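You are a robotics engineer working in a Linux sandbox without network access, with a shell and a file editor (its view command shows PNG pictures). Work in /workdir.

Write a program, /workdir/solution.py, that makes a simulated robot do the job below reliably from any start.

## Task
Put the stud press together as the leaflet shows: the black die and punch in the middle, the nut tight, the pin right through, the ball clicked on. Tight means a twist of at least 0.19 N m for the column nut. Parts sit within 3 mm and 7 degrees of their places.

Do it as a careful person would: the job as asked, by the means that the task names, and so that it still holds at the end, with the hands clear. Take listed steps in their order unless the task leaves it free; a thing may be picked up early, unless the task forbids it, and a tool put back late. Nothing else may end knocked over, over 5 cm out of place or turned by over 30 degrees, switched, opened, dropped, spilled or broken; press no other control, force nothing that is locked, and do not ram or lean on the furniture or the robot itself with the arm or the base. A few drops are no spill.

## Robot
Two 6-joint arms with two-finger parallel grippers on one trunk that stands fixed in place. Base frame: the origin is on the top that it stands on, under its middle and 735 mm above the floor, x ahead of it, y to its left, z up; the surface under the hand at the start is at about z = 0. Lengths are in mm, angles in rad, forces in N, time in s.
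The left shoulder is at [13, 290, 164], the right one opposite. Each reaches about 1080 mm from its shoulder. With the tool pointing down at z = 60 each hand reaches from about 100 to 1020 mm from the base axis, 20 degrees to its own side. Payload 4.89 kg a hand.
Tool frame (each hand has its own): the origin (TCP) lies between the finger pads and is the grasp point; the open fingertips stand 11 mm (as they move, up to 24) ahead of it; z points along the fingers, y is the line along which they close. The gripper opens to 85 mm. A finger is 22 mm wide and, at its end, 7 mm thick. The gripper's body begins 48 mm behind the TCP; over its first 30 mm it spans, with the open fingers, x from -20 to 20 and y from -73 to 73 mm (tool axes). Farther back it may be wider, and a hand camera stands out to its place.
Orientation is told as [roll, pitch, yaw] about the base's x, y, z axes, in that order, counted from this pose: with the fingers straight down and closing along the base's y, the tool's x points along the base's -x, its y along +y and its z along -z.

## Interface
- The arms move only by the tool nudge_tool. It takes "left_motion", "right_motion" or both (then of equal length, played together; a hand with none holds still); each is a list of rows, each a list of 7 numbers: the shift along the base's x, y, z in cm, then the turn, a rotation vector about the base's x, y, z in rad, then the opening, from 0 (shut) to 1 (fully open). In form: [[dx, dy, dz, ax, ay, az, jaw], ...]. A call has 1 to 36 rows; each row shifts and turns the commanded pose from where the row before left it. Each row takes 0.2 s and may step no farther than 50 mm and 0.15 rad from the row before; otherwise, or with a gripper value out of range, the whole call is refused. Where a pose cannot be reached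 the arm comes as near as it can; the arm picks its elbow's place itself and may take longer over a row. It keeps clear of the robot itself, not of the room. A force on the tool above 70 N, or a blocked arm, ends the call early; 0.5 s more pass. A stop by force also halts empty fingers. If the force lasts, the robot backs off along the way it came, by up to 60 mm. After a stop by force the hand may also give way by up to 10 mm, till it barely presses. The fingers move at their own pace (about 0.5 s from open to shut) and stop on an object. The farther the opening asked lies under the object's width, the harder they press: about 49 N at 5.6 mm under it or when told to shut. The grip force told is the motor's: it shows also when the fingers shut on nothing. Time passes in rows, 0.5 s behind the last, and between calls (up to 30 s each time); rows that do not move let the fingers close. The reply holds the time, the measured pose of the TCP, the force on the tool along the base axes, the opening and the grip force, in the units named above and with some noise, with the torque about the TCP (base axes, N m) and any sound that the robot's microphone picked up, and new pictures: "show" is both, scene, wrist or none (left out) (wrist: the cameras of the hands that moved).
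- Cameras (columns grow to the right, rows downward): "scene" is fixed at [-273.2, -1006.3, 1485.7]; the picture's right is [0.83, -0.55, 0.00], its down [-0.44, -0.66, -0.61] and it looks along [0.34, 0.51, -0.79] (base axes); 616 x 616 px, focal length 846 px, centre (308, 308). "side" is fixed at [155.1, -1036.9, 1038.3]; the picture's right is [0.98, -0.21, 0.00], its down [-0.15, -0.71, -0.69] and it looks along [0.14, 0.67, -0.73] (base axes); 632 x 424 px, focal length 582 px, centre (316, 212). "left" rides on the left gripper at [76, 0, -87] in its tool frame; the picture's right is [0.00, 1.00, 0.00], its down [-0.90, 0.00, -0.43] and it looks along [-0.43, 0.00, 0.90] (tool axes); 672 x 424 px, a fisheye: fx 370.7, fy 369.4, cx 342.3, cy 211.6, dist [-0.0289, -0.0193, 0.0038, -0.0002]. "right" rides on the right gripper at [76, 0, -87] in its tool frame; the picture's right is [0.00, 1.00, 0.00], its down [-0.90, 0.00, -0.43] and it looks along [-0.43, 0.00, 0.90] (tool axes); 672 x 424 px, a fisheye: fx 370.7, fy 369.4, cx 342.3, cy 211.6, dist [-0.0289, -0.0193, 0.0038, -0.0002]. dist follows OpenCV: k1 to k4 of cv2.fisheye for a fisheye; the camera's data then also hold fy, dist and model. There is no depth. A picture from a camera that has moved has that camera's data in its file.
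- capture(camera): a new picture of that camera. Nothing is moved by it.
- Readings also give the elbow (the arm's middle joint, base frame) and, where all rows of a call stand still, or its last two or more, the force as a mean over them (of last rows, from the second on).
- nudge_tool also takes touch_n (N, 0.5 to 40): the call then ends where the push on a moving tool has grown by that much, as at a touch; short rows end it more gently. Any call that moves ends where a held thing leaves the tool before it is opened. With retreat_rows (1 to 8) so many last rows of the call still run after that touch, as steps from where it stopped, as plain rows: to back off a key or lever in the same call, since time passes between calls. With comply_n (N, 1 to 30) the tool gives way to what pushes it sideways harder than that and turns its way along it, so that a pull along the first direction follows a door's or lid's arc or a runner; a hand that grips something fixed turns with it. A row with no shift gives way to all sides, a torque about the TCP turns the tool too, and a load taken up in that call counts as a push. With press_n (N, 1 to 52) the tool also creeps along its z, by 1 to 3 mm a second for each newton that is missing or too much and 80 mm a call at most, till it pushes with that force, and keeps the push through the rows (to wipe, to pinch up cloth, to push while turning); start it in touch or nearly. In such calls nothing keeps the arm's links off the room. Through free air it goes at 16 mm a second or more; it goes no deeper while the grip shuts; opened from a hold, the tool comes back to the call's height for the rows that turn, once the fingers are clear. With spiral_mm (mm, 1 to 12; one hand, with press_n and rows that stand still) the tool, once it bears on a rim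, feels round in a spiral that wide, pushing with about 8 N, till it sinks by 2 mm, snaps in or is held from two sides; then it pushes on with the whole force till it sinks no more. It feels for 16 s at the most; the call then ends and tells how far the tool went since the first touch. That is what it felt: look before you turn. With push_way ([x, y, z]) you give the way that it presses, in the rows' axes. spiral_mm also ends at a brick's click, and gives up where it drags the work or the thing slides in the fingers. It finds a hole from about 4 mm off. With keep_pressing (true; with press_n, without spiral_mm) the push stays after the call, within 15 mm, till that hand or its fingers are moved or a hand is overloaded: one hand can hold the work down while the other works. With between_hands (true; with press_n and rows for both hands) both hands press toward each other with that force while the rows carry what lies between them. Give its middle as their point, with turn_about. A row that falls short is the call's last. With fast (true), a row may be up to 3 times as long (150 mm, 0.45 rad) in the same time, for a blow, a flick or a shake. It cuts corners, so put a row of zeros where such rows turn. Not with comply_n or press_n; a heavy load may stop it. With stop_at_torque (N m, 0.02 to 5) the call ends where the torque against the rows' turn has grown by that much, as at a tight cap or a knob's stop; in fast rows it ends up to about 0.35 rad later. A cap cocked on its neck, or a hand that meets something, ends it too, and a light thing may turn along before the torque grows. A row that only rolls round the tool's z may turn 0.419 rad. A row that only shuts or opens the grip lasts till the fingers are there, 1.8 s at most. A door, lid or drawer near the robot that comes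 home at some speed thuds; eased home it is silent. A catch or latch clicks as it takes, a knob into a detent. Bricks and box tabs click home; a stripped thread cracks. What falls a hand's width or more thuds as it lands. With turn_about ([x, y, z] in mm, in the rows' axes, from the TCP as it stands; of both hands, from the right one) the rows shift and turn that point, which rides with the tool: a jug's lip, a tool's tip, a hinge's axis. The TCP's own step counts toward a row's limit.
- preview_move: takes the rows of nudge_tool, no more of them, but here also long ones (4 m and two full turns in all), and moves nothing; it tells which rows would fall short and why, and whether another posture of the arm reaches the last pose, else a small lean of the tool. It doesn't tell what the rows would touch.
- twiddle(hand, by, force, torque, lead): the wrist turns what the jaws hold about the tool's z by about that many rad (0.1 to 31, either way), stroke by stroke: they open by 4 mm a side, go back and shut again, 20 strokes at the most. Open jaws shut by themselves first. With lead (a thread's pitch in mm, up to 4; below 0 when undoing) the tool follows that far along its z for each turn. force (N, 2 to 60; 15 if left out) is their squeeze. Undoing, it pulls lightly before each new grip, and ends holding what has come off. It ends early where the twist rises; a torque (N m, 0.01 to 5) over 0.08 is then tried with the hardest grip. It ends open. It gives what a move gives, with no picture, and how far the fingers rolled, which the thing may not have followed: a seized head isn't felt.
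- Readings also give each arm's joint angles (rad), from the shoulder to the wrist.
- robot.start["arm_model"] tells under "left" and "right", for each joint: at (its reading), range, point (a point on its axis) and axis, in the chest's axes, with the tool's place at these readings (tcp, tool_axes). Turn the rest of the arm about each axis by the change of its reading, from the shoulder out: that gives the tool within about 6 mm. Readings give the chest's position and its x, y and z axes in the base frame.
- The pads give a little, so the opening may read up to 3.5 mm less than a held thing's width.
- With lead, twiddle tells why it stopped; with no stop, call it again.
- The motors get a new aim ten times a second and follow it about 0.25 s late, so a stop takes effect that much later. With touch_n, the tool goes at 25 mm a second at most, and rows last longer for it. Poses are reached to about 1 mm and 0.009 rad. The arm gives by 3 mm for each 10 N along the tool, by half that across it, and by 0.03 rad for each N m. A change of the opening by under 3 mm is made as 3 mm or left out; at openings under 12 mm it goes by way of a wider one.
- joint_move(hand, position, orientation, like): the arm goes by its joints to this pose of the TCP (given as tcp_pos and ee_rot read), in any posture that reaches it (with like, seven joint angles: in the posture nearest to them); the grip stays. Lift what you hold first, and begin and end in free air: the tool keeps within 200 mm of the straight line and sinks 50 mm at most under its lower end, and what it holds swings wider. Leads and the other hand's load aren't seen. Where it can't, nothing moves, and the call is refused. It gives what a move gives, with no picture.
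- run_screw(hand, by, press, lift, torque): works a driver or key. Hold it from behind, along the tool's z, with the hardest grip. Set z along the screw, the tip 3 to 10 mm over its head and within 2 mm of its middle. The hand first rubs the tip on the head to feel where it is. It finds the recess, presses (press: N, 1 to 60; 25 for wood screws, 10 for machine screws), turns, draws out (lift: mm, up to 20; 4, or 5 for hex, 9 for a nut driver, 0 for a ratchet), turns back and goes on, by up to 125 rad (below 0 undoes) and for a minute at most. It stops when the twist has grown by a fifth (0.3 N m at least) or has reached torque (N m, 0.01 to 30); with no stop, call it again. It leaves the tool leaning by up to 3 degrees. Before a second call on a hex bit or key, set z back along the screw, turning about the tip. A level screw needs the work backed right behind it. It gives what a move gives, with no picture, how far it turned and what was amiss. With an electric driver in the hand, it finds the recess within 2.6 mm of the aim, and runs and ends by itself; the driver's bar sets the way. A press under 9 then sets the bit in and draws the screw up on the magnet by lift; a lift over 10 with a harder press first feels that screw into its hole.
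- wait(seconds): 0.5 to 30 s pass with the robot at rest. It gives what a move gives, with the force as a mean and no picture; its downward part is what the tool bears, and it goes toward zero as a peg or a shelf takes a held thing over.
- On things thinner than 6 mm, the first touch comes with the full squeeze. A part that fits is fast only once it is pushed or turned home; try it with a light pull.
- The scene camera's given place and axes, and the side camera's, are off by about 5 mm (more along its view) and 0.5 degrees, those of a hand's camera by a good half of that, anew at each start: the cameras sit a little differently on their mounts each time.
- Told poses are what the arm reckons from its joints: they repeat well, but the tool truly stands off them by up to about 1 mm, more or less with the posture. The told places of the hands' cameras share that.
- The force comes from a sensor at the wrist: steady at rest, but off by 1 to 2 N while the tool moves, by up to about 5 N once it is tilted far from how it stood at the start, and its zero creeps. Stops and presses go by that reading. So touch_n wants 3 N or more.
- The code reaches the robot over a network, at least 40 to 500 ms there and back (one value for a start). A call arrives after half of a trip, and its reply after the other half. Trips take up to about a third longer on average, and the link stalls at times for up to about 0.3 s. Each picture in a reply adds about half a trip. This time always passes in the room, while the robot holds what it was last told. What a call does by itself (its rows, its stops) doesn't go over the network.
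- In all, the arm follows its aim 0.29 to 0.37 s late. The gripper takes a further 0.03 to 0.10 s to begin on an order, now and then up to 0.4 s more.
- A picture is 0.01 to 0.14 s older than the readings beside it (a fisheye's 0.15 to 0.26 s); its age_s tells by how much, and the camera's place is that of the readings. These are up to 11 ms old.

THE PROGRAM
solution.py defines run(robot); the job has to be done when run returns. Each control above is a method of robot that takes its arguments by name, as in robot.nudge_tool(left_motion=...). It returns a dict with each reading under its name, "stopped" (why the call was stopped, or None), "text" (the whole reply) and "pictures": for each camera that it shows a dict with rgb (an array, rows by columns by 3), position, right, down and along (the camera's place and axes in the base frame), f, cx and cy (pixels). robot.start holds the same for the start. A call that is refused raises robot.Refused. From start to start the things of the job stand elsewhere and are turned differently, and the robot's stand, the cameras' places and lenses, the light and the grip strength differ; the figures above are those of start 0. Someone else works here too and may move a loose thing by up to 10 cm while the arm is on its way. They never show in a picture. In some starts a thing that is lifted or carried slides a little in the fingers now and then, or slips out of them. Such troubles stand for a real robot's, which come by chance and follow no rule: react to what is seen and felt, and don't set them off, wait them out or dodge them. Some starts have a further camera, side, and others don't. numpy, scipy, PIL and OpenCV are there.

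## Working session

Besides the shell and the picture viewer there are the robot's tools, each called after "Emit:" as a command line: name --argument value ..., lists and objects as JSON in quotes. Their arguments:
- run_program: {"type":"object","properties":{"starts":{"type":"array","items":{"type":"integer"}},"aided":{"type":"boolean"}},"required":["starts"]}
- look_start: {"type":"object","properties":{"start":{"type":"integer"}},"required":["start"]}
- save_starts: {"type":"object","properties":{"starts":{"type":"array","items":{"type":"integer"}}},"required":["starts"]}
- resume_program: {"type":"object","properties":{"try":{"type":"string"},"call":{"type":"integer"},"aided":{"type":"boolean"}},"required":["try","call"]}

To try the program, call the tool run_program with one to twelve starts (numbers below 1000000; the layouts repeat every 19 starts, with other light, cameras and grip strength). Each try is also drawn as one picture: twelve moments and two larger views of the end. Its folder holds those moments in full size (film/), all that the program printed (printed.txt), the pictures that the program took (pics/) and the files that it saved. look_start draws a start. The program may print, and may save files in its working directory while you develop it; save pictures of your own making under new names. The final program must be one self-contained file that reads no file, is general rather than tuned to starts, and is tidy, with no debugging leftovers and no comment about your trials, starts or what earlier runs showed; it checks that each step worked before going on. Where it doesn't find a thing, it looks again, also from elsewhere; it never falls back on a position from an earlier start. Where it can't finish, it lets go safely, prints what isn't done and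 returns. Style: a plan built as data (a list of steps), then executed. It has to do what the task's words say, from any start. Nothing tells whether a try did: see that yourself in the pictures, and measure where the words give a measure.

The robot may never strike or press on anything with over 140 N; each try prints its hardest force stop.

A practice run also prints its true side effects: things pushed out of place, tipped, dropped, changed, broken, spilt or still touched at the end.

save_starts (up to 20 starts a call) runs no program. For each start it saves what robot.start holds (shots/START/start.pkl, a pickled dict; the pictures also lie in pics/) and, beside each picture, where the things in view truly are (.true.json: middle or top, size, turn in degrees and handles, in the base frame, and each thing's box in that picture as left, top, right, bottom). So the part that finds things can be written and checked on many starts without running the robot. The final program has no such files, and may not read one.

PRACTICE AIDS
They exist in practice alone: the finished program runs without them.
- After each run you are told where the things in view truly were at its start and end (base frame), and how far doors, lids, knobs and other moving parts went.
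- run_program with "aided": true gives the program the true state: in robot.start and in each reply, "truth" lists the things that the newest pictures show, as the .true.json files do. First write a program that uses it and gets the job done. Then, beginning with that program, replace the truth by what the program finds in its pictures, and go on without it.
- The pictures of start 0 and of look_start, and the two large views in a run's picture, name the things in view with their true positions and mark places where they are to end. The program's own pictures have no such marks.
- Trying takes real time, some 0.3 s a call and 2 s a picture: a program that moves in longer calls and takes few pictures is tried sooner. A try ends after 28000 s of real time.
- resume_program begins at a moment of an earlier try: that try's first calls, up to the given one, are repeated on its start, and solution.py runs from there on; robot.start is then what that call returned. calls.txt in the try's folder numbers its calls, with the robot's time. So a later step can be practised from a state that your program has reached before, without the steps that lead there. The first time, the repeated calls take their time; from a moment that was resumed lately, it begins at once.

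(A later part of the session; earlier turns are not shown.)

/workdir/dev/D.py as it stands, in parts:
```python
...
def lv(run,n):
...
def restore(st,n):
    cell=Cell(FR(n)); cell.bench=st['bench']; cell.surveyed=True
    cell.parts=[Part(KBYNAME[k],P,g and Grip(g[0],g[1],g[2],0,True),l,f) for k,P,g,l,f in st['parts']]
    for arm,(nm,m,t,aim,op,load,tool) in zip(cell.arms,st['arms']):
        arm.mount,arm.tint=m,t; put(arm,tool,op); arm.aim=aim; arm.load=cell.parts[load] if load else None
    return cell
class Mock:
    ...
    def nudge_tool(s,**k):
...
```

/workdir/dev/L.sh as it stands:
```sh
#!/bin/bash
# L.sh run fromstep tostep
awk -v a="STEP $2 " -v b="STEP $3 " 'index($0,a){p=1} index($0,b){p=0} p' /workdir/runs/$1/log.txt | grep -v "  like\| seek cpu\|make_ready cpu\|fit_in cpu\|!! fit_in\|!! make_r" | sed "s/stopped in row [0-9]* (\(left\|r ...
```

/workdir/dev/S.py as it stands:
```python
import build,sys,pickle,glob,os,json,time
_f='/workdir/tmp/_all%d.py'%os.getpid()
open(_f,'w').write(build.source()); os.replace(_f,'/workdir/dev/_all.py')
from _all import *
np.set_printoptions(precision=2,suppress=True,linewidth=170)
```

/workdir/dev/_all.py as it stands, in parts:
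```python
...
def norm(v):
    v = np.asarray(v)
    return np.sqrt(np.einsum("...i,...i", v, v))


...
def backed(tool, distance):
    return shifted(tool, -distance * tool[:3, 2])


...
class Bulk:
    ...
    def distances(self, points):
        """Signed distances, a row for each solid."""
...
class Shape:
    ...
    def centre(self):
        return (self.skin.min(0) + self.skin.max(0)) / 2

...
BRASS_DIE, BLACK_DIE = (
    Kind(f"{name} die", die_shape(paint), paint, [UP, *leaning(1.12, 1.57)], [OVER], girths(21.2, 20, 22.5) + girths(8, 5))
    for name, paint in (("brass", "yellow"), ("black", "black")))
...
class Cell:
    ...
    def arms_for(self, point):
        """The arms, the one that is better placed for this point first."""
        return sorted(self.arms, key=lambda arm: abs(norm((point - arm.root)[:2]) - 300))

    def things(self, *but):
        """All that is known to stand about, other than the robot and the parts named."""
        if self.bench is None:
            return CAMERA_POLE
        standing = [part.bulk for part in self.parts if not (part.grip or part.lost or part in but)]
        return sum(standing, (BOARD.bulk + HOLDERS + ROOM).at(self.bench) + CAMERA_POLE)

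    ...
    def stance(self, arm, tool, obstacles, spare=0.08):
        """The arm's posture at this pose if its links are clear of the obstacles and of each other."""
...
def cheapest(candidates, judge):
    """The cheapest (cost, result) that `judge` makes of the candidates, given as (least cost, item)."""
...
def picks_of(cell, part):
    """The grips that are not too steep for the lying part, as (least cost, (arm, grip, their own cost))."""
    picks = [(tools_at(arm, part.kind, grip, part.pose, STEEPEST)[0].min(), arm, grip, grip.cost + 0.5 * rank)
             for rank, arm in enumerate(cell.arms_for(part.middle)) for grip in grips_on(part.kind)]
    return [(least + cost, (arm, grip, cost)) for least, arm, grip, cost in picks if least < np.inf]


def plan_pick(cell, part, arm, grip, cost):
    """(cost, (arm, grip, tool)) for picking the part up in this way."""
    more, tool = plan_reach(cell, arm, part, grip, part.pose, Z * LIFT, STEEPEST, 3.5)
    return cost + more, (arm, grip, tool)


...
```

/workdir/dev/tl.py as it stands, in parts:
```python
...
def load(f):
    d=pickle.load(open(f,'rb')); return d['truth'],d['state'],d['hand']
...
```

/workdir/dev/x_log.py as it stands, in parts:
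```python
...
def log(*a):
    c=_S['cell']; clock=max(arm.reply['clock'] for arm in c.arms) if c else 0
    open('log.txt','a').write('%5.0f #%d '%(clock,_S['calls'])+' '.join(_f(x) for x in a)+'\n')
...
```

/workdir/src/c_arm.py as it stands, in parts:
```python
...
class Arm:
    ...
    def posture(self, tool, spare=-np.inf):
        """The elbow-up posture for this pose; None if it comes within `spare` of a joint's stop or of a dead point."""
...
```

```bash
cd /workdir; for s in 1 5 9 14 8; do echo "--- $s"; bash dev/L.sh 017_start$s 15 99 260 | grep -v "examine\|reach_in\|pick_up\|STEP\|is_seated"; done
```

```text
--- 1
 1024 #285 pick left lean 1 w 30.80 cost 0.18 mid [-0.0 0.0 14.9] rel 0
 1038 #292 hold v123 d [1.5 -0.2 -1.5] rot 0.00 sup 0.87
 1051 #296 inspect_ball True [-1.0 -3.0 100.0]
 1060 #298 hold v125 d [0.0 -0.0 -0.5] rot 0.00 sup 0.87
 1060 #298 line_up drift [-0.2 -0.3 0.1 6.5] short 1.30 lean 2 yaw -1.04
 1065 #300     touch off [-0.1 -0.4 1.2] F [-0.2 -0.2 3.1] w 31.70 chg
 1076 #306     touch off [-0.7 1.5 25.7] F [-0.1 0.4 2.6] w 0.00 chg
 1076 #307     heard snap
 1080 #307     press off [-1.0 0.6 23.1] F [-6.6 1.8 39.8] w 0.00  snap
 1097 #314     touch off [0.3 1.0 24.8] F [-0.2 0.4 2.6] w 0.00 chg
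 1103 #317 END
--- 5
  899 #276 pick left lean 7 w 30.80 cost 0.18 mid [0.0 0.0 14.9] rel 150
  915 #283 hold v116 d [1.3 1.4 -0.3] rot 0.00 sup 0.83
  928 #287 inspect_ball True [-47.0 5.0 -88.0]
  954 #297     STOP the arm was blocked (forearm on something outside); the commanded pose is now the measured one  _m
  956 #297 !! hand_over the left arm did not get where it was sent (the arm was blocked (forea
  956 #298 hold v119 d [0.9 -0.2 -1.1] rot 0.00 sup 0.92
  976 #303 inspect_ball True [-8.0 13.0 99.0]
  981 #304 hold v121 d [0.3 0.4 -1.7] rot 0.00 sup 0.86
  981 #304 line_up drift [0.4 -1.0 0.1 10.1] short 1.30 lean 8 yaw 1.05
  986 #308     touch off [0.2 0.3 12.6] F [0.1 0.4 0.2] w 31.20 chg
  990 #309     spiral off [-0.7 -1.0 0.0] F [0.4 0.2 2.1] w 31.20 sank
  999 #315     touch off [0.0 -3.8 24.5] F [0.1 -0.3 1.2] w 0.00 chg
  999 #316     heard snap
 1003 #316     press off [-0.3 -2.6 21.6] F [-6.9 -2.3 40.3] w 0.00  snap
 1018 #323     touch off [-0.2 -2.7 23.4] F [0.1 0.3 0.9] w 0.00 chg
 1026 #326 END
--- 9
  982 #263 pick left lean 1 w 30.80 cost 0.18 mid [-0.0 0.0 14.9] rel 0
  999 #270 hold v114 d [0.7 -1.0 -1.0] rot 0.00 sup 0.90
 1013 #274 inspect_ball True [-95.0 6.0 30.0]
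 1026 #276 hold v116 d [0.1 -0.1 -0.6] rot 0.00 sup 0.88
 1026 #276 line_up drift [0.1 0.6 -0.0 2.4] short 1.30 lean 73 yaw -0.78
 1034 #280     touch off [0.3 0.3 2.4] F [0.3 1.1 2.8] w 31.60 chg
 1052 #281     spiral off [-2.9 -2.5 1.0] F [9.9 0.0 8.3] w 31.60  
 1067 #287     touch off [-11.0 6.2 36.6] F [0.2 -0.8 1.1] w 0.00 chg
 1067 #288     heard snap
 1071 #288     press off [-11.1 5.3 34.1] F [-6.3 1.5 38.2] w 0.00  snap
 1089 #295     touch off [-9.7 5.1 35.3] F [-0.4 0.3 0.8] w 0.00 chg
 1095 #298 END
--- 14
  864 #253 pick left lean 53 w 30.80 cost 0.47 mid [-4.0 0.0 17.9] rel 90
  881 #260 hold v111 d [1.7 -0.1 -0.1] rot -0.00 sup 0.94
  900 #265 inspect_ball True [99.0 13.0 1.0]
  911 #267 hold v113 d [-0.6 0.4 -1.8] rot 0.00 sup 0.94
  911 #267 line_up drift [0.4 0.1 -0.4 -2.4] short 1.30 lean 89 yaw -0.40
  917 #271     touch off [-0.1 -0.2 11.1] F [0.6 2.1 0.3] w 32.60 chg
  925 #272     spiral off [-3.1 1.9 -2.6] F [0.7 2.4 1.4] w 32.60 sank
  938 #278     touch off [12.8 -5.4 42.2] F [0.0 0.5 1.0] w 0.00 chg
  938 #279     heard snap
  942 #279     press off [11.7 -6.1 39.4] F [-6.9 1.7 39.8] w 0.00  snap
  962 #287     touch off [14.8 -7.8 40.5] F [-0.5 -0.1 1.7] w 0.00 chg
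  967 #290 END
--- 8
 1354 #348 pick left lean 56 w 30.80 cost 0.38 mid [-4.0 0.0 14.9] rel 90
 1371 #355 hold v141 d [0.2 0.3 -1.2] rot -0.00 sup 0.94
 1390 #360 inspect_ball True [99.0 10.0 2.0]
 1399 #362 hold v143 d [-0.4 0.5 -1.4] rot 0.00 sup 0.92
 1399 #362 line_up drift [0.7 -0.4 -0.6 2.5] short 1.30 lean 89 yaw -0.42
 1404 #365     touch off [-0.1 -0.2 10.9] F [1.1 0.0 3.6] w 32.30 chg
 1413 #366     spiral off [-4.0 2.0 -2.8] F [1.1 1.0 5.4] w 32.30 sank
 1426 #372     touch off [9.9 -3.4 43.1] F [-0.4 0.6 3.7] w 0.00 chg
 1426 #373     heard snap
 1430 #373     press off [9.0 -4.5 40.4] F [-6.3 2.1 39.8] w 0.00  snap
 1453 #381     touch off [11.0 -6.1 42.3] F [0.1 -0.1 1.6] w 0.00 chg
 1458 #384 END
```

```bash
cd /workdir; grep -B4 -A3 "blocked\|in the way" runs/017_start5/log.txt | cut -c1-250 | head -40; echo; bash dev/L.sh 017_start12 1 99 200 | head -12; cd dev; python3 tl.py 017_start8 | cut -c1-250
```

```text
  129 #39 is_seated True ['v027'] like 0.78 off [0.4 -0.8 0.5] drift [-1.0 -1.3 0.2 -2.2] cpu0.1
  129 #39 == STEP 1 black die rss 293
  142 #41 examine black die ['v028', 'v029'] [217.1 -334.8 20.7] moved 0.59 tilt 66 [0.77] cpu1.2
  142 #41 choose_pick left lean 13 w 21.20 cost 0.75 mid [0.0 -0.0 22.4] rel 75 cpu6.1
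  151 #42 !! pick_up the right arm is in the way
  165 #44 examine black die ['v030', 'v031'] [216.9 -334.6 20.7] moved 0.24 tilt 64 [0.77] cpu1.2
  165 #44 choose_pick right lean 64 w 21.20 cost 1.45 mid [-7.0 -0.0 32.3] rel 0 cpu1.6
  173 #46     like 0.85
--
  915 #283 measure_hold v116 d [1.3 1.4 -0.3] rot 0.00 sup 0.83 cpu0.1
  928 #287 inspect_ball True [-47.0 5.0 -88.0] cpu0.5
  945 #291     like 0.95
  949 #293 reach_in corr [0.5 -0.9 -0.7] miss [0.6 -0.8 -0.2]  cpu0.0
  954 #297     STOP stopped in row 3 (left hand): the arm was blocked (forearm on something outside); the commanded pose is now the measured one  _m
  956 #297 !! hand_over the left arm did not get where it was sent (stopped in row 3 (left hand): the arm was blocked (forea
  956 #297 !! make_ready the left arm did not get where it was sent (stopped in row 3 (left hand): the arm was blocked (forea
  956 #298 measure_hold v119 d [0.9 -0.2 -1.1] rot 0.00 sup 0.92 cpu0.1
  976 #303 inspect_ball True [-8.0 13.0 99.0] cpu3.1
  981 #304 measure_hold v121 d [0.3 0.4 -1.7] rot 0.00 sup 0.86 cpu0.1

  129 #37 == STEP 1 black die rss 292
  137 #39 examine black die [v028, v029] [191.5 -306.0 13.5] moved 1.26 tilt 0 [0.8]
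  137 #39 pick left lean 0 w 21.20 cost 0.40 mid [0.0 -0.0 27.8] rel 0
  140 #40 !! pick_up the right arm is in the way
  147 #42 examine black die [v030, v031] [191.7 -306.3 13.4] moved 0.38 tilt 0 [0.83]
  147 #42 pick left lean 0 w 21.20 cost 0.40 mid [0.0 -0.0 27.8] rel 0
  150 #43 !! pick_up the right arm is in the way
  155 #45 examine black die [v032, v033] [191.7 -306.0 13.4] moved 0.30 tilt 0 [0.85]
  155 #45 pick left lean 0 w 21.20 cost 0.40 mid [0.0 -0.0 27.8] rel 0
  157 #46 !! pick_up the right arm is in the way
  164 #48 examine black die [v034, v035] [191.7 -305.9 13.4] moved 0.16 tilt 0 [0.83]
  164 #48 pick left lean 0 w 21.20 cost 0.40 mid [0.0 -0.0 27.8] rel 0
===== 017_start8
v050_pick_up_head press head [431 229 48]/0->[342 204 48]/0
v079_is_in_place_nut column nut [458 -10 178]/0->[458 -10 170]/0
v099_line_up_brass_punch HOLD err tool-frame [-2.46  0.48 -0.26] tilt 1 vs 0
v113_examine_brass_punch stud punch [355 -245 43]/0->[347 -138 28]/66
v116_hand_over_brass_punch stud punch [347 -138 28]/66->[344 -159 161]/23
v119_second_look_brass_punch stud punch [345 -62 180]/1->[488 412 308]/14
v126_examine_lever press lever [325 -439 57]/9->[271 -140 51]/70
v143_line_up_ball HOLD err tool-frame [-3.76  0.15  1.  ] tilt 3 vs 0
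v146_second_look_ball handle ball [320 -10 233]/0->[321 -11 231]/0
```

```bash
cd /workdir; bash dev/L.sh 017_start8 0 15 150 | grep -v "reach_in\|pick_up w\| hold \|examine.*moved [01]\.\|touch off.*[ -][01]\.[0-9]\] F\|line_up drift" | cut -c1-140 | sed 's/ rss.*//; s/ drift \[.*//' | head -90; cd dev; python3 - <<'E'
from D import *
last=None
for f in sorted(glob.glob('../runs/017_start8/v*.pkl')):
    T=pickle.load(open(f,'rb'))['truth'] or []
    s=[([int(x) for x in t['centre']],t['tilt']) for t in T if 'die' in t['name']]
    n=int(os.path.basename(f)[1:4])
    if n>44 and s!=last: print(n,str(s).replace(', ',' '),end=' | ')
    last=s
E
```

```text
   67 #24 == STEP 0 brass die
  106 #26 pick right lean 0 w 21.20 cost 0.70 mid [0.0 -0.0 30.3] rel 0
  133 #37 is_seated True [v027] like 0.82 off [0.5 -0.9 1.8]
  133 #37 == STEP 1 black die
  144 #39 pick right lean 47 w 21.20 cost 1.15 mid [-1.9 -0.0 27.7] rel 45
  174 #52 is_seated True [v032] like 0.36 off [0.6 -0.5 -1.5]
  174 #52 == STEP 2 brass die
  181 #54 pick right lean 0 w 21.20 cost 0.70 mid [0.0 -0.0 30.3] rel 0
  194 #60 !! pick_up the brass die has left the fingers
  201 #62 examine brass die [v036, v037] [235.9 -181.1 25.1] moved 35.19 tilt 0 [0.86]
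  201 #62 pick right lean 0 w 21.20 cost 0.70 mid [0.0 -0.0 30.3] rel 0
  228 #75 is_seated True [v040] like 0.71 off [0.6 -0.2 0.6]
  228 #75 == STEP 3 fence
  236 #77 pick left lean 0 w 14 cost 0.42 mid [26.0 0.0 17.1] rel 0
  272 #91 is_seated False [v045] like 0.00 off [-97.0 200.7 -17.3]
  284 #94 is_seated True [v046, v047] like 0.82 off [0.4 0.1 1.1]
  284 #94 == STEP 4 head
  291 #96 pick left lean 0 w 36.60 cost 0.12 mid [-0.3 0.0 30.0] rel 0
  298 #98 !! pick_up the head is no longer where it was
  343 #103 examine head [v053, v054] [342.1 205.5 47.6] moved 92.72 tilt 0 [0.69] cpu73.4
  343 #103 pick left lean 0 w 36.60 cost 0.12 mid [-0.3 0.0 30.0] rel 0
  401 #113     touch off [-0.1 -0.4 4.8] F [2.0 -0.2 -3.3] w 37.30 chg
  419 #114     spiral off [-0.1 -1.7 4.0] F [3.3 -3.5 -0.2] w 37.30  
  436 #115     spiral off [-0.9 -2.1 3.3] F [5.2 -12.3 -1.9] w 38.00  
  453 #116     spiral off [0.2 -2.8 3.5] F [5.4 5.3 3.6] w 37.30  
  463 #117     spiral off [0.5 -2.8 1.7] F [0.7 0.9 -1.7] w 38.00 sank
  466 #119 is_seated False [v057] like 0.00 off [0.2 273.9 -74.6]
  477 #122 is_seated False [v058, v059] like 0.00 off [0.2 273.9 -74.6]
  485 #124 examine head [v060, v061] [404.2 -13.9 122.2] moved 3.90 tilt 0 [0.45] cpu56.6
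  485 #124 pick right lean 0 w 36.60 cost 0.12 mid [-0.3 0.0 30.0] rel 0
  529 #132 !! pick_up the head is stuck
  535 #134 pick right lean 0 w 36.60 cost 0.12 mid [-0.3 0.0 30.0] rel 0
  600 #148 is_seated True [v067] like 0.71 off [0.6 0.1 -1.6]
  600 #148 == STEP 5 washer
  608 #150 pick left lean 0 w 33.20 cost 0.40 mid [0.0 0.0 19.6] rel 0
  638 #162 is_seated True [v072] like 0.88 off [0.4 -0.4 -0.4]
  638 #162 == STEP 6 nut
  646 #164 pick left lean 0 w 30 cost 0.27 mid [-0.0 0.0 20.4] rel 0
  673 #177 is_seated True [v077] like 0.78 off [-0.5 0.2 0.3]
  745 #182     screw [457.4 -10.1 197.4] None -2.66 
  811 #183     screw [458.3 -10.5 194.7] None -2.65 
  848 #184     screw [458.4 -10.6 193.6] the twist at the wrist rose to the torque asked for -1.45 
  853 #186 is_seated True [v079] like 0.70 off [-0.1 0.1 0.4]
  853 #186 == STEP 7 spring
  861 #188 pick right lean 0 w 16 cost 0.18 mid [0.0 -0.0 19.1] rel 0
  888 #200 is_seated True [v084] like 0.98 off [-0.2 -0.7 -0.3]
  888 #200 == STEP 8 spring
  896 #202 pick right lean 0 w 16 cost 0.18 mid [0.0 -0.0 19.1] rel 0
  922 #215 is_seated True [v089] like 0.98 off [0.2 -1.0 -0.6]
  922 #215 == STEP 9 spring
  929 #217 pick right lean 0 w 16 cost 0.18 mid [0.0 -0.0 19.1] rel 0
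  948 #226     touch off [-0.1 0.1 4.4] F [-0.9 -0.1 0.9] w 16.80 chg
  958 #227     spiral off [-10.2 1.1 4.2] F [0.1 -3.5 8.9] w 16.80  
  975 #228     spiral off [-9.7 0.7 4.2] F [1.2 1.0 7.2] w 16.80  
  992 #229     spiral off [-9.0 -0.1 4.2] F [0.5 2.5 8.0] w 16.80  
 1009 #230     spiral off [-8.8 -1.1 4.1] F [0.9 0.3 7.8] w 16.80  
 1010 #231     touch off [-10.2 -1.4 4.9] F [-0.6 -0.5 -0.1] w 16.80  
 1020 #237 is_seated True [v095] like 0.98 off [-0.3 -0.5 -0.7]
 1020 #237 == STEP 10 brass punch
 1026 #239 examine brass punch [v096, v097] [355.9 -180.7 43.2] moved 2.11 tilt 0 [0.83]
 1026 #239 pick right lean 0 w 19 cost 0.12 mid [0.0 0.0 36.9] rel 0
 1044 #246 is_seated True [v100] like 0.98 off [-0.0 -0.3 -0.5]
 1057 #251 is_seated True [v102] like 0.86 off [-0.1 -0.2 -0.6]
 1057 #251 == STEP 11 black punch
 1065 #253 pick right lean 0 w 19 cost 0.12 mid [0.0 0.0 36.9] rel 0
 1083 #260 is_seated True [v107] like 0.97 off [0.3 -0.4 -0.1]
 1097 #265 is_seated True [v109] like 0.87 off [0.5 1.2 0.2]
 1097 #265 == STEP 12 brass punch
 1104 #267 pick right lean 0 w 19 cost 0.12 mid [0.0 0.0 36.9] rel 0
 1118 #274     STOP the held thing left the tool; the commanded pose is now the measured one  _m
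 1119 #274 !! line_up the brass punch has left the fingers
 1126 #276 examine brass punch [v113, v114] [347.0 -139.1 28.3] moved 180.27 tilt 65 [0.7]
 1126 #276 pick right lean 7 w 8.20 cost 0.78 mid [-1.6 0.0 14.9] rel 60
 1168 #291 hand_over left width 19.50 [349.4 -136.8 201.2] 37
 1177 #293 is_seated False [v118] like 0.51 off [-0.7 -0.4 -0.2]
 1188 #296 is_seated True [v119, v120] like 0.92 off [-0.5 -0.5 -0.7]
 1211 #304 is_seated True [v122] like 0.90 off [0.2 -0.2 1.4]
 1211 #304 == STEP 13 lever
 1219 #306 pick right lean 9 w 17.60 cost 0.27 mid [6.3 0.0 -17.4] rel 0
 1238 #314     heard thud
 1238 #314     STOP the held thing left the tool; the commanded pose is now the measured one  _m
 1241 #314 !! line_up the lever has left the fingers
 1266 #318 examine lever [v128, v129] [272.0 -140.8 52.1] moved 191.72 tilt 69 [0.76] cpu17.6
 1266 #318 pick right lean 24 w 17.60 cost 0.62 mid [23.0 0.0 -2.4] rel 45
 1297 #329     touch off [0.5 0.1 6.1] F [-1.6 1.7 -2.6] w 18.20 chg
 1307 #330     spiral off [-2.4 0.8 -0.5] F [-1.9 1.3 -0.3] w 18.20 sank
 1311 #332 is_seated True [v132] like 0.76 off [-1.8 0.6 0.2]
 1311 #332 == STEP 14 pin
 1319 #334 pick right lean 2 w 20.20 cost 0.47 mid [-26.2 0.0 18.6] rel 90
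 1347 #346 is_seated True [v137] like 0.78 off [-0.3 -1.1 1.4]
57 [([280 69 22] 90) ([352 -14 53] 65) ([346 -64 44] 0)] | 
```

```bash
cd /workdir; bash dev/L.sh 017_start8 4 5 200 | sed -n 5,24p; bash dev/L.sh 017_start8 9 10 200; cd dev; python3 v.py 017_start8 55 56 57 58 59 60 -full -s 500 -c 3 -t die,head,fence
```

```text
  343 #103 examine head [v053, v054] [342.1 205.5 47.6] moved 0.66 tilt 0 [0.69] cpu46.7
  343 #103 examine head [v053, v054] [342.1 205.5 47.6] moved 92.72 tilt 0 [0.69] cpu73.4
  343 #103 pick left lean 0 w 36.60 cost 0.12 mid [-0.3 0.0 30.0] rel 0
  380 #107 reach_in corr [0.1 -0.1 -0.1] miss [0.1 -0.0 0.2] 
  384 #109 pick_up width 37.30 F [0.8 1.2 -4.9]
  389 #110 hold v056 d [-1.0 0.7 0.0] rot -0.36 sup 0.64
  389 #110 line_up drift [0.6 0.1 0.4 -1.4] short 0.00 lean 0 yaw 0.00
  401 #113     touch off [-0.1 -0.4 4.8] F [2.0 -0.2 -3.3] w 37.30 chg
  419 #114     spiral off [-0.1 -1.7 4.0] F [3.3 -3.5 -0.2] w 37.30  
  436 #115     spiral off [-0.9 -2.1 3.3] F [5.2 -12.3 -1.9] w 38.00  
  453 #116     spiral off [0.2 -2.8 3.5] F [5.4 5.3 3.6] w 37.30  
  463 #117     spiral off [0.5 -2.8 1.7] F [0.7 0.9 -1.7] w 38.00 sank
  466 #119 is_seated False [v057] like 0.00 off [0.2 273.9 -74.6] drift [0.0 -1.0 0.4 12.7]
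  477 #122 is_seated False [v058, v059] like 0.00 off [0.2 273.9 -74.6] drift [0.7 -1.5 -0.1 5.8]
  485 #124 examine head [v060, v061] [404.2 -13.9 122.2] moved 3.90 tilt 0 [0.45] cpu56.6
  485 #124 pick right lean 0 w 36.60 cost 0.12 mid [-0.3 0.0 30.0] rel 0
  522 #128 reach_in corr [-0.0 0.1 0.3] miss [0.2 -0.0 -0.4] 
  529 #132 !! pick_up the head is stuck
  535 #134 examine head [v063, v064] [404.2 -12.2 122.3] moved 1.19 tilt 0 [0.45] cpu63.9
  535 #134 pick right lean 0 w 36.60 cost 0.12 mid [-0.3 0.0 30.0] rel 0
  922 #215 == STEP 9 spring rss 293
  929 #217 examine spring [v090, v091] [246.2 -131.2 23.1] moved 0.38 tilt 0 [0.87]
  929 #217 pick right lean 0 w 16 cost 0.18 mid [0.0 -0.0 19.1] rel 0
  938 #221 reach_in corr [0.1 -0.5 0.2] miss [-0.6 0.7 0.2] 
  942 #223 pick_up width 16.80 F [-0.6 -0.2 0.0]
  945 #224 hold v093 d [0.3 -0.4 0.1] rot -0.07 sup 0.96
  945 #224 line_up drift [0.2 0.3 0.1 6.5] short 0.00 lean 0 yaw 0.79
  948 #226     touch off [-0.1 0.1 4.4] F [-0.9 -0.1 0.9] w 16.80 chg
  958 #227     spiral off [-10.2 1.1 4.2] F [0.1 -3.5 8.9] w 16.80  
  975 #228     spiral off [-9.7 0.7 4.2] F [1.2 1.0 7.2] w 16.80  
  992 #229     spiral off [-9.0 -0.1 4.2] F [0.5 2.5 8.0] w 16.80  
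 1009 #230     spiral off [-8.8 -1.1 4.1] F [0.9 0.3 7.8] w 16.80  
 1010 #231     touch off [-10.2 -1.4 4.9] F [-0.6 -0.5 -0.1] w 16.80  
 1013 #233 hold v094 d [0.1 0.1 0.1] rot -0.11 sup 0.95
 1013 #233 line_up drift [-0.0 -2.2 0.1 7.2] short 0.00 lean 0 yaw 0.79
 1016 #235     touch off [-0.5 -0.1 0.2] F [-0.5 -0.1 1.1] w 16.80 chg
 1020 #237 is_seated True [v095] like 0.98 off [-0.3 -0.5 -0.7] drift [0.2 -2.0 0.2 8.7]
8 v055_pick_up_head [('edge', [379, -11, 46], 0), ('press', [342, 204, 48], 0), ('stud', [280, 69, 22], 90), ('eyelet', [353, -13, 53], 65), ('stud', [346, -63, 44], 0)]
8 v056_line_up_head [('edge', [379, -11, 46], 0), ('press', [405, -10, 233], 0), ('stud', [280, 69, 22], 90), ('eyelet', [353, -13, 53], 65), ('stud', [346, -63, 44], 0)]
8 v057_carry_out_head [('edge', [378, -12, 46], 0), ('press', [404, -13, 123], 0), ('stud', [280, 69, 22], 90), ('eyelet', [352, -14, 53], 65), ('stud', [346, -64, 44], 0)]
8 v058_second_look_head [('edge', [378, -12, 46], 0), ('press', [404, -13, 123], 0), ('stud', [280, 69, 22], 90), ('eyelet', [352, -14, 53], 65), ('stud', [346, -64, 44], 0)]
8 v059_second_look_head [('edge', [378, -12, 46], 0), ('press', [404, -13, 123], 0), ('stud', [280, 69, 22], 90), ('eyelet', [352, -14, 53], 65), ('stud', [346, -64, 44], 0)]
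8 v060_examine_head [('edge', [378, -12, 46], 0), ('press', [404, -13, 123], 0), ('stud', [280, 69, 22], 90), ('eyelet', [352, -14, 53], 65), ('stud', [346, -64, 44], 0)]
```

View /workdir/tmp/o.png

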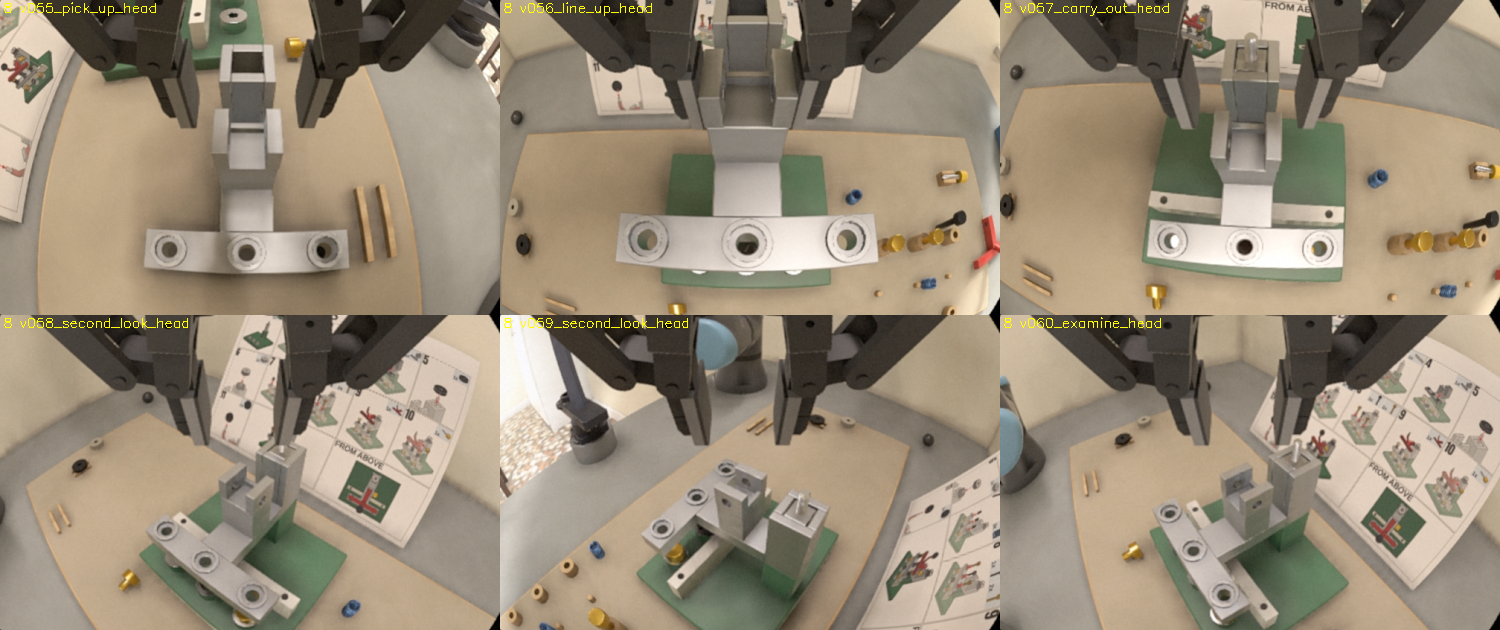

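```bash
cd /workdir; bash dev/L.sh 017_start8 0 4 170 | grep "hold\|line_up\|touch\|spiral\|STEP\|is_seated"; cd dev; python3 - <<'E'
from D import *
last=None
for f in sorted(glob.glob('../runs/017_start8/v*.pkl'))[24:56]:
    T=pickle.load(open(f,'rb'))['truth'] or []
    s=[([int(x) for x in t['centre']],t['tilt']) for t in T if 'die' in t['name']]
    n=int(os.path.basename(f)[1:4])
    if s!=last: print(os.path.basename(f)[:14],str(s).replace(', ',' '))
    last=s
E
python3 v.py 017_start8 26 27 31 32 39 40 44 45 -at 0,20,50 -m 130 -s 375
```

```text
   67 #24 == STEP 0 brass die rss 293
  125 #33 hold v026 d [0.1 -0.2 0.1] rot -0.27 sup 0.85
  125 #33 line_up drift [0.0 -0.9 -0.1 -0.5] short 0.00 lean 0 yaw 1.05
  130 #35     touch off [-0.3 0.0 0.2] F [-0.3 -0.5 1.0] w 22.10 chg
  133 #37 is_seated True [v027] like 0.82 off [0.5 -0.9 1.8] drift [0.0 -1.0 -0.2 -1.5]
  133 #37 == STEP 1 black die rss 293
  164 #46 hold v031 d [-1.2 -0.3 -0.1] rot -0.37 sup 0.73
  164 #46 line_up drift [0.3 -0.5 -0.0 -1.9] short 5.00 lean 45 yaw 1.05
  170 #50     touch off [0.4 0.3 0.9] F [-0.8 -2.8 0.1] w 22.10  
  174 #52 is_seated True [v032] like 0.36 off [0.6 -0.5 -1.5] drift [1.4 -1.1 0.2 -2.5]
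  174 #52 == STEP 2 brass die rss 293
  217 #69 hold v039 d [0.5 -0.3 -0.4] rot -0.17 sup 0.86
  217 #69 line_up drift [0.1 -2.1 0.4 -2.2] short 0.00 lean 0 yaw 0.79
  224 #73     touch off [0.4 0.3 -0.6] F [0.2 -0.3 0.5] w 21.40 chg
  228 #75 is_seated True [v040] like 0.71 off [0.6 -0.2 0.6] drift [0.2 -2.2 0.4 -1.5]
  228 #75 == STEP 3 fence rss 293
  261 #85 hold v044 d [0.2 0.1 -0.4] rot 0.20 sup 0.87
  261 #85 line_up drift [0.9 0.1 -0.3 0.3] short 0.00 lean 0 yaw -1.57
  268 #89     touch off [-0.1 0.3 1.1] F [-0.5 0.7 5.0] w 13.90 chg
  272 #91 is_seated False [v045] like 0.00 off [-97.0 200.7 -17.3] drift [1.0 0.3 -0.2 -0.1]
  284 #94 is_seated True [v046, v047] like 0.82 off [0.4 0.1 1.1] drift [0.4 -0.4 0.2 0.2]
v025_pick_up_b [([235 -245 26] 0) ([220 -276 22] 90) ([235 -180 26] 0)]
v026_line_up_b [([345 44 80] 0) ([220 -276 22] 90) ([235 -180 26] 0)]
v027_carry_out [([345 42 44] 0) ([220 -276 22] 90) ([235 -180 26] 0)]
v031_line_up_b [([345 42 44] 0) ([345 -10 80] 1) ([235 -180 26] 0)]
v032_carry_out [([280 69 22] 90) ([353 -13 53] 65) ([235 -180 26] 0)]
v039_line_up_b [([280 69 22] 90) ([353 -13 53] 65) ([346 -62 80] 0)]
v040_carry_out [([280 69 22] 90) ([353 -13 53] 65) ([346 -63 44] 0)]
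```

View /workdir/tmp/o.png

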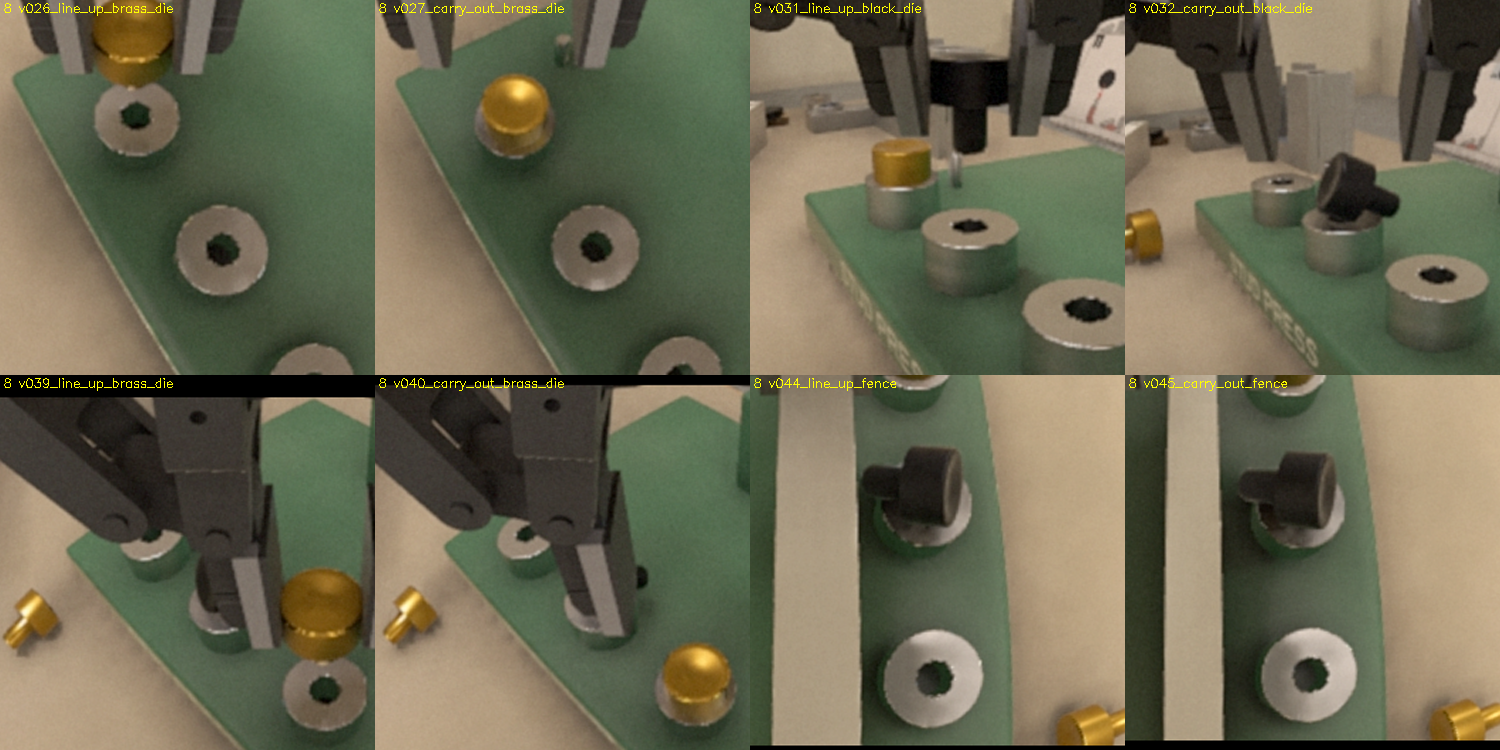

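```bash
cd /workdir; sed -n 44,54p runs/017_start8/calls.txt; cp solution.py tmp/solution_017.py; cat > solution.py <<'E'
import numpy as np
from scipy.spatial.transform import Rotation
def run(robot):
    r=robot.start
    def show(tag,r):
        print(tag,r['clock'],r['right_tcp_pos'],r['right_wrist_force'],r['right_width'],r.get('heard'),[(t['name'],t['centre'],t['tilt']) for t in r.get('truth',[]) if 'die' in t['name'] and t['centre'][1]>-100])
    R=Rotation.from_euler('xyz',r['right_ee_rot']).as_matrix()@np.diag([-1,1,-1.])
    show('start',r)
    r=robot.nudge_tool(right_motion=[[0,0,0,0,0,0,0]]*1,show='both'); show('still',r)
    j=31.2/85
    r=robot.nudge_tool(right_motion=[[0,0,0,0,0,0,j]]*2,show='both'); show('open',r)
    for k in range(3):
        r=robot.nudge_tool(right_motion=[[*(-1.5*R[:,2]),0,0,0,j]],show='both'); show('back',r)
E
```

```text
44 156.6 s nudge_tool
45 159.6 s nudge_tool
46 164.1 s nudge_tool
47 165.8 s nudge_tool
48 166.9 s nudge_tool
49 168.1 s nudge_tool
50 170.5 s nudge_tool
51 172.1 s nudge_tool
52 174.1 s nudge_tool
53 176.8 s nudge_tool
54 181.0 s nudge_tool
```

Emit:
resume_program --try "017_start8" --call 50 --aided true

```text
start 8: the program ran to its end; ended at 177 s after 5 calls; force stops 0; side effects: none; picture: runs/018_start8/film.png
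truly, at the start (base frame, mm): edge fence middle [281.0, 190.0, 28.0], turned -114.0 degrees; press head middle [431.0, 229.0, 48.0], turned -179.0 degrees; thick washer middle [330.0, 335.0, 23.0], turned -90.0 degrees; stud die middle [235.0, -245.0, 26.0], turned -90.0 degrees; return spring middle [246.0, -130.0, 23.0], turned 155.0 degrees; stud punch middle [355.0, -245.0, 43.0], turned -90.0 degrees; eyelet die middle [220.0, -276.0, 22.0], turned 24.0 degrees; return spring middle [427.0, -150.0, 23.0], turned -18.0 degrees; eyelet punch middle [374.0, -297.0, 43.0], turned 14.0 degrees; stud die middle [235.0, -180.0, 26.0], turned -90.0 degrees; return spring middle [293.0, -262.0, 23.0], turned -123.0 degrees; stud punch middle [355.0, -180.0, 43.0], turned -90.0 degrees; press lever middle [325.0, -439.0, 57.0], turned -81.0 degrees; pivot pin middle [449.0, -344.0, 27.0], turned 24.0 degrees; column nut middle [387.0, 376.0, 19.0], turned -176.0 degrees; handle ball middle [575.0, 466.0, 14.0], turned -160.0 degrees
truly, at the end (base frame, mm): edge fence middle [281.0, 190.0, 28.0], turned -114.0 degrees; press head middle [431.0, 229.0, 48.0], turned -179.0 degrees; thick washer middle [330.0, 335.0, 23.0], turned -90.0 degrees; stud die middle [345.0, 42.0, 44.0], turned -75.0 degrees; return spring middle [246.0, -130.0, 23.0], turned 155.0 degrees; stud punch middle [355.0, -245.0, 43.0], turned -90.0 degrees; eyelet die middle [345.0, -10.0, 44.0], turned 22.0 degrees; return spring middle [427.0, -150.0, 23.0], turned -18.0 degrees; eyelet punch middle [374.0, -297.0, 43.0], turned 14.0 degrees; stud die middle [235.0, -180.0, 26.0], turned -90.0 degrees; return spring middle [293.0, -262.0, 23.0], turned -123.0 degrees; stud punch middle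 [355.0, -180.0, 43.0], turned -90.0 degrees; press lever middle [325.0, -439.0, 57.0], turned -81.0 degrees; pivot pin middle [449.0, -344.0, 27.0], turned 22.0 degrees; column nut middle [387.0, 376.0, 19.0], turned -176.0 degrees; handle ball middle [575.0, 466.0, 14.0], turned -160.0 degrees
start 170.5 [335.1, -29.0, 67.1] [-0.8, -2.8, 0.1] 22.1 None [('stud die', [345.0, 42.0, 44.0], 0), ('eyelet die', [345.0, -10.0, 50.0], 0)]
still 171.7 [335.1, -29.0, 67.1] [-0.6, -3.0, 0.1] 22.1 None [('stud die', [345.0, 42.0, 44.0], 0), ('eyelet die', [346.0, -10.0, 50.0], 0)]
open 173.2 [335.1, -29.0, 67.1] [-0.3, -3.1, 0.4] 31.4 None [('stud die', [345.0, 42.0, 44.0], 0), ('eyelet die', [345.0, -10.0, 44.0], 0)]
back 174.3 [329.3, -38.2, 76.8] [-0.6, -2.7, 0.2] 31.4 None [('stud die', [345.0, 42.0, 44.0], 0), ('eyelet die', [345.0, -10.0, 44.0], 0)]
back 175.3 [324.5, -47.8, 87.6] [-0.5, -2.5, 0.1] 31.4 None [('stud die', [345.0, 42.0, 44.0], 0), ('eyelet die', [345.0, -10.0, 44.0], 0)]
back 176.4 [319.1, -56.9, 98.4] [-0.4, -2.5, -0.2] 31.4 None [('stud die', [345.0, 42.0, 44.0], 0), ('eyelet die', [345.0, -10.0, 44.0], 0)]
```

```bash
cd /workdir; cat > solution.py <<'E'
import numpy as np
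from scipy.spatial.transform import Rotation
def run(robot):
    r=robot.start
    def show(tag,r):
        print(tag,r['clock'],r['right_tcp_pos'],r['right_wrist_force'],r['right_width'],r.get('heard'),[(t['name'],t['centre'],t['tilt']) for t in r.get('truth',[]) if 'die' in t['name'] and t['centre'][1]>-100])
    R=Rotation.from_euler('xyz',r['right_ee_rot']).as_matrix()@np.diag([-1,1,-1.])
    show('start',r)
    j=31.2/85
    for k in range(3):
        r=robot.nudge_tool(right_motion=[[*(-1.5*R[:,2]),0,0,0,j]],show='both'); show('back',r)
E
```

```text
(no output)
```

Emit:
resume_program --try "017_start8" --call 51 --aided true

```text
start 8: the program ran to its end; ended at 175 s after 3 calls; force stops 0; side effects: none; picture: runs/019_start8/film.png
truly, at the start (base frame, mm): edge fence middle [281.0, 190.0, 28.0], turned -114.0 degrees; press head middle [431.0, 229.0, 48.0], turned -179.0 degrees; thick washer middle [330.0, 335.0, 23.0], turned -90.0 degrees; stud die middle [235.0, -245.0, 26.0], turned -90.0 degrees; return spring middle [246.0, -130.0, 23.0], turned 155.0 degrees; stud punch middle [355.0, -245.0, 43.0], turned -90.0 degrees; eyelet die middle [220.0, -276.0, 22.0], turned 24.0 degrees; return spring middle [427.0, -150.0, 23.0], turned -18.0 degrees; eyelet punch middle [374.0, -297.0, 43.0], turned 14.0 degrees; stud die middle [235.0, -180.0, 26.0], turned -90.0 degrees; return spring middle [293.0, -262.0, 23.0], turned -123.0 degrees; stud punch middle [355.0, -180.0, 43.0], turned -90.0 degrees; press lever middle [325.0, -439.0, 57.0], turned -81.0 degrees; pivot pin middle [449.0, -344.0, 27.0], turned 24.0 degrees; column nut middle [387.0, 376.0, 19.0], turned -176.0 degrees; handle ball middle [575.0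, 466.0, 14.0], turned -160.0 degrees
truly, at the end (base frame, mm): edge fence middle [281.0, 190.0, 28.0], turned -114.0 degrees; press head middle [431.0, 229.0, 48.0], turned -179.0 degrees; thick washer middle [330.0, 335.0, 23.0], turned -90.0 degrees; stud die middle [280.0, 69.0, 22.0], turned 98.0 degrees; return spring middle [246.0, -130.0, 23.0], turned 155.0 degrees; stud punch middle [355.0, -245.0, 43.0], turned -90.0 degrees; eyelet die middle [353.0, -13.0, 53.0], turned -38.0 degrees; return spring middle [427.0, -150.0, 23.0], turned -18.0 degrees; eyelet punch middle [374.0, -297.0, 43.0], turned 14.0 degrees; stud die middle [235.0, -180.0, 26.0], turned -90.0 degrees; stud punch middle [355.0, -180.0, 43.0], turned -90.0 degrees; press lever middle [325.0, -439.0, 57.0], turned -81.0 degrees; pivot pin middle [450.0, -344.0, 27.0], turned 19.0 degrees; column nut middle [387.0, 376.0, 19.0], turned -176.0 degrees; handle ball middle [575.0, 466.0, 14.0], turned -160.0 degrees; beige work board middle [370.0, -10.0, 21.0], turned -90.0 degrees
start 172.1 [335.1, -29.0, 67.1] [-0.5, -2.9, 0.5] 31.4 None [('stud die', [281.0, 64.0, 22.0], 90), ('eyelet die', [353.0, -13.0, 53.0], 65)]
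back 173.1 [329.6, -38.5, 76.4] [-1.1, -2.8, 0.2] 31.4 None [('stud die', [280.0, 69.0, 22.0], 90), ('eyelet die', [353.0, -13.0, 53.0], 65)]
back 174.2 [324.1, -47.4, 88.1] [-0.5, -2.9, 0.0] 31.4 None [('stud die', [280.0, 69.0, 22.0], 90), ('eyelet die', [353.0, -13.0, 53.0], 65)]
back 175.2 [318.7, -56.1, 98.4] [-0.5, -2.5, 0.1] 31.4 None [('stud die', [280.0, 69.0, 22.0], 90), ('eyelet die', [353.0, -13.0, 53.0], 65)]
```

```bash
cd /workdir; cp tmp/solution_017.py solution.py
cat > dev/st.py <<'E'
"""per-step statistics from logs"""
import sys,re,glob,collections
T=collections.defaultdict(lambda:collections.defaultdict(list))
for f in sorted(sum((glob.glob(f'/workdir/runs/{p}_start*/log.txt') for p in sys.argv[1:]),[])):
    k=None; first=False
    for l in open(f):
        if '== STEP' in l: k=l.split('STEP')[1].split('rss')[0].split()[-1]
        elif ' line_up drift' in l:
            first=True; s=float(l.split('short')[1].split()[0]); T[k]['short'].append(s)
        elif ' touch off' in l and first:
            first=False; v=[float(x) for x in l.split('off [')[1].split(']')[0].split()]; T[k]['touch'].append(-v[1] if k=='pin' else v[2])
        elif ' is_seated ' in l: T[k]['seat' if l.count("'v")==1 else 'seat2'].append(float(l.split('like')[1].split()[0]))
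for k,d in T.items():
    print(k,'| short',[s for s in d['short'] if s not in(0,8.3,1.3)],'of',len(d['short']),'| touch',' '.join('%g'%x for x in (lambda s:s if len(s)<12 else s[:3]+s[len(s)//2:][:1]+s[-8:])(sorted(d['touch']))),'| seat',' '.join('%d'%(100*x) for x in sorted(d['seat'])[:9]),'| 2nd',' '.join('%d'%(100*x) for x in sorted(d['seat2'])[:8]))
E
python3 dev/st.py 016 017; grep -h "line_up drift" runs/017_start8/log.txt | sed -n 9,20p | cut -c1-90
```

```text
die | short [5.0, 2.5, 5.0] of 32 | touch -1 -0.9 -0.9 0.2 0.9 0.9 8 10.8 11.9 13 13.1 13.3 | seat 36 56 68 69 70 70 71 76 76 | 2nd 
fence | short [] of 10 | touch 0.4 0.5 1 1.1 1.1 1.2 1.2 1.6 14.9 16.6 | seat 0 0 0 90 91 93 94 95 95 | 2nd 81 82 87
head | short [] of 11 | touch -1.2 -1.1 -1.1 -1 -1 -0.9 -0.7 -0.5 -0.5 -0.4 4.8 | seat 0 0 0 0 56 56 63 64 69 | 2nd 0 67 67 68
washer | short [2.0, 2.0, 2.0, 2.0, 2.0, 2.0, 2.0, 2.0, 2.0] of 10 | touch -0.4 -0.1 -0.1 0 0.1 0.2 0.3 0.3 17.9 18 | seat 83 88 88 88 88 88 88 90 91 | 2nd 
nut | short [] of 10 | touch -1.3 -0.9 -0.9 -0.8 -0.6 -0.6 -0.5 -0.4 -0.1 0.7 | seat 65 65 66 69 70 70 70 70 72 | 2nd 
spring | short [] of 33 | touch -1.5 -1.1 -0.6 0.5 2.2 2.2 2.5 2.7 2.9 3.7 3.8 4.4 | seat 0 0 1 32 42 43 47 54 61 | 2nd 1 10 36 72 93
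punch | short [] of 53 | touch -3 -0.9 -0.4 0.7 47.1 47.1 47.2 47.4 47.8 48.2 48.3 55.3 | seat 0 2 2 2 3 4 8 9 10 | 2nd 0 1 2 2 2 3 4 4
lever | short [] of 6 | touch 0.2 0.2 0.2 0.3 0.4 6.1 | seat 71 71 74 75 76 77 | 2nd 
pin | short [] of 6 | touch -0.9 -0.9 -0.8 -0.5 -0.2 9 | seat 69 72 73 74 78 80 | 2nd 
ball | short [] of 5 | touch 1.2 2.4 10.9 11.1 12.6 | seat 78 80 85 93 94 | 2nd 86 86 91 92 92
  880 #196 line_up drift [0.4 -2.3 0.2 8.1] short 0.00 lean 0 yaw 1.06 cpu0.4
  913 #209 line_up drift [0.1 -1.8 0.3 8.0] short 0.00 lean 0 yaw 0.80 cpu0.4
  945 #224 line_up drift [0.2 0.3 0.1 6.5] short 0.00 lean 0 yaw 0.79 cpu0.3
 1013 #233 line_up drift [-0.0 -2.2 0.1 7.2] short 0.00 lean 0 yaw 0.79 cpu0.3
 1044 #246 line_up drift [0.8 -2.1 0.0 6.6] short 0.00 lean 0 yaw 1.06 cpu0.4
 1046 #247 line_up drift [0.6 -1.8 0.0 6.4] short 0.00 lean 0 yaw 1.06 cpu0.3
 1083 #260 line_up drift [0.5 -2.1 0.1 8.9] short 0.00 lean 0 yaw 1.06 cpu0.4
 1085 #261 line_up drift [0.4 -1.9 0.1 6.8] short 0.00 lean 0 yaw 1.06 cpu0.3
 1177 #293 line_up drift [0.2 -0.4 -0.0 7.9] short 0.00 lean 15 yaw -1.04 cpu0.3
 1197 #298 line_up drift [0.2 0.0 -0.0 7.3] short 0.00 lean 15 yaw -1.04 cpu0.3
 1290 #325 line_up drift [0.4 -1.4 -0.1 -1.6] short 0.00 lean 45 yaw 0.00 cpu0.5
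 1335 #341 line_up drift [0.3 -2.5 0.2 8.9] short 0.00 lean 0 yaw 1.58 cpu0.3
```

```bash
cd /workdir/dev; cat > t35.py <<'E'
from D import *
v=lv('017_start5',118); cell=restore(v.state,5); print(v.name,cell.bench[:3,3])
giver=[a for a in cell.arms if a.load][0]; th=cell.things()
for b in (0,45,70,90):
    t=backed(giver.tool,b); p=giver.posture(t); L=p.links; d=th.distances(L[:,:3])-L[:,3]; i,j=np.unravel_index(d[:,8:].argmin(),d[:,8:].shape)
    print(b,t[:3,3],t[:3,2],bool(cell.stance(giver,t,th)),'%.0f'%d[:,8:].min(),th.centre[i,0],L[8+j],8+j)
v=lv('017_start12',29); cell=restore(v.state,12); part=[p for p in cell.parts if p.kind is BLACK_DIE][0]
print(cell.arms_for(part.middle)[0].name,[norm((part.middle-a.root)[:2]) for a in cell.arms],[a.root for a in cell.arms])
r=cell.arms[1]
print(cheapest([p for p in picks_of(cell,part) if p[1][0] is r],lambda _,c:plan_pick(cell,part,*c)))
E
python3 t35.py
```

```text
v118_hand_over_ball [345.03 -60.08   0.37]
0 [339.2 169.9 169.8] [-0.52 -0.82 -0.24] True 25 [ 47.99 752.01 725.37] [404.04 492.62 322.64  44.  ] 29
45 [362.53 206.8  180.71] [-0.52 -0.82 -0.24] False -7 [ 47.99 752.01 725.37] [420.14 525.15 334.29  44.  ] 29
70 [375.49 227.3  186.78] [-0.52 -0.82 -0.24] False -26 [ 47.99 752.01 725.37] [429.46 543.27 340.65  44.  ] 29
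90 [385.86 243.7  191.63] [-0.52 -0.82 -0.24] False -40 [ 47.99 752.01 725.37] [437.11 557.81 345.7   44.  ] 29
right [np.float64(738.7888221977827), np.float64(174.20800595417796)] [array([ 59.9, 420. , 164. ]), array([  59.9, -420. ,  164. ])]
(np.float64(0.8302654052265352), (<_all.Arm object at 0x7f3155aabbb0>, Grip(hold=array([[ 0.  ,  0.97, -0.26,  5.82],
       [ 1.  ,  0.  ,  0.  ,  0.  ],
       [ 0.  , -0.26, -0.97, 40.3 ],
       [ 0.  ,  0.  ,  0.  ,  1.  ]]), width=21.2, cost=0.5666666666666667, pinch=1, central=True), array([[   0.91,    0.35,   -0.21,  195.87],
       [   0.32,   -0.93,   -0.15, -303.56],
       [  -0.25,    0.07,   -0.97,   40.68],
       [   0.  ,    0.  ,    0.  ,    1.  ]])))
```

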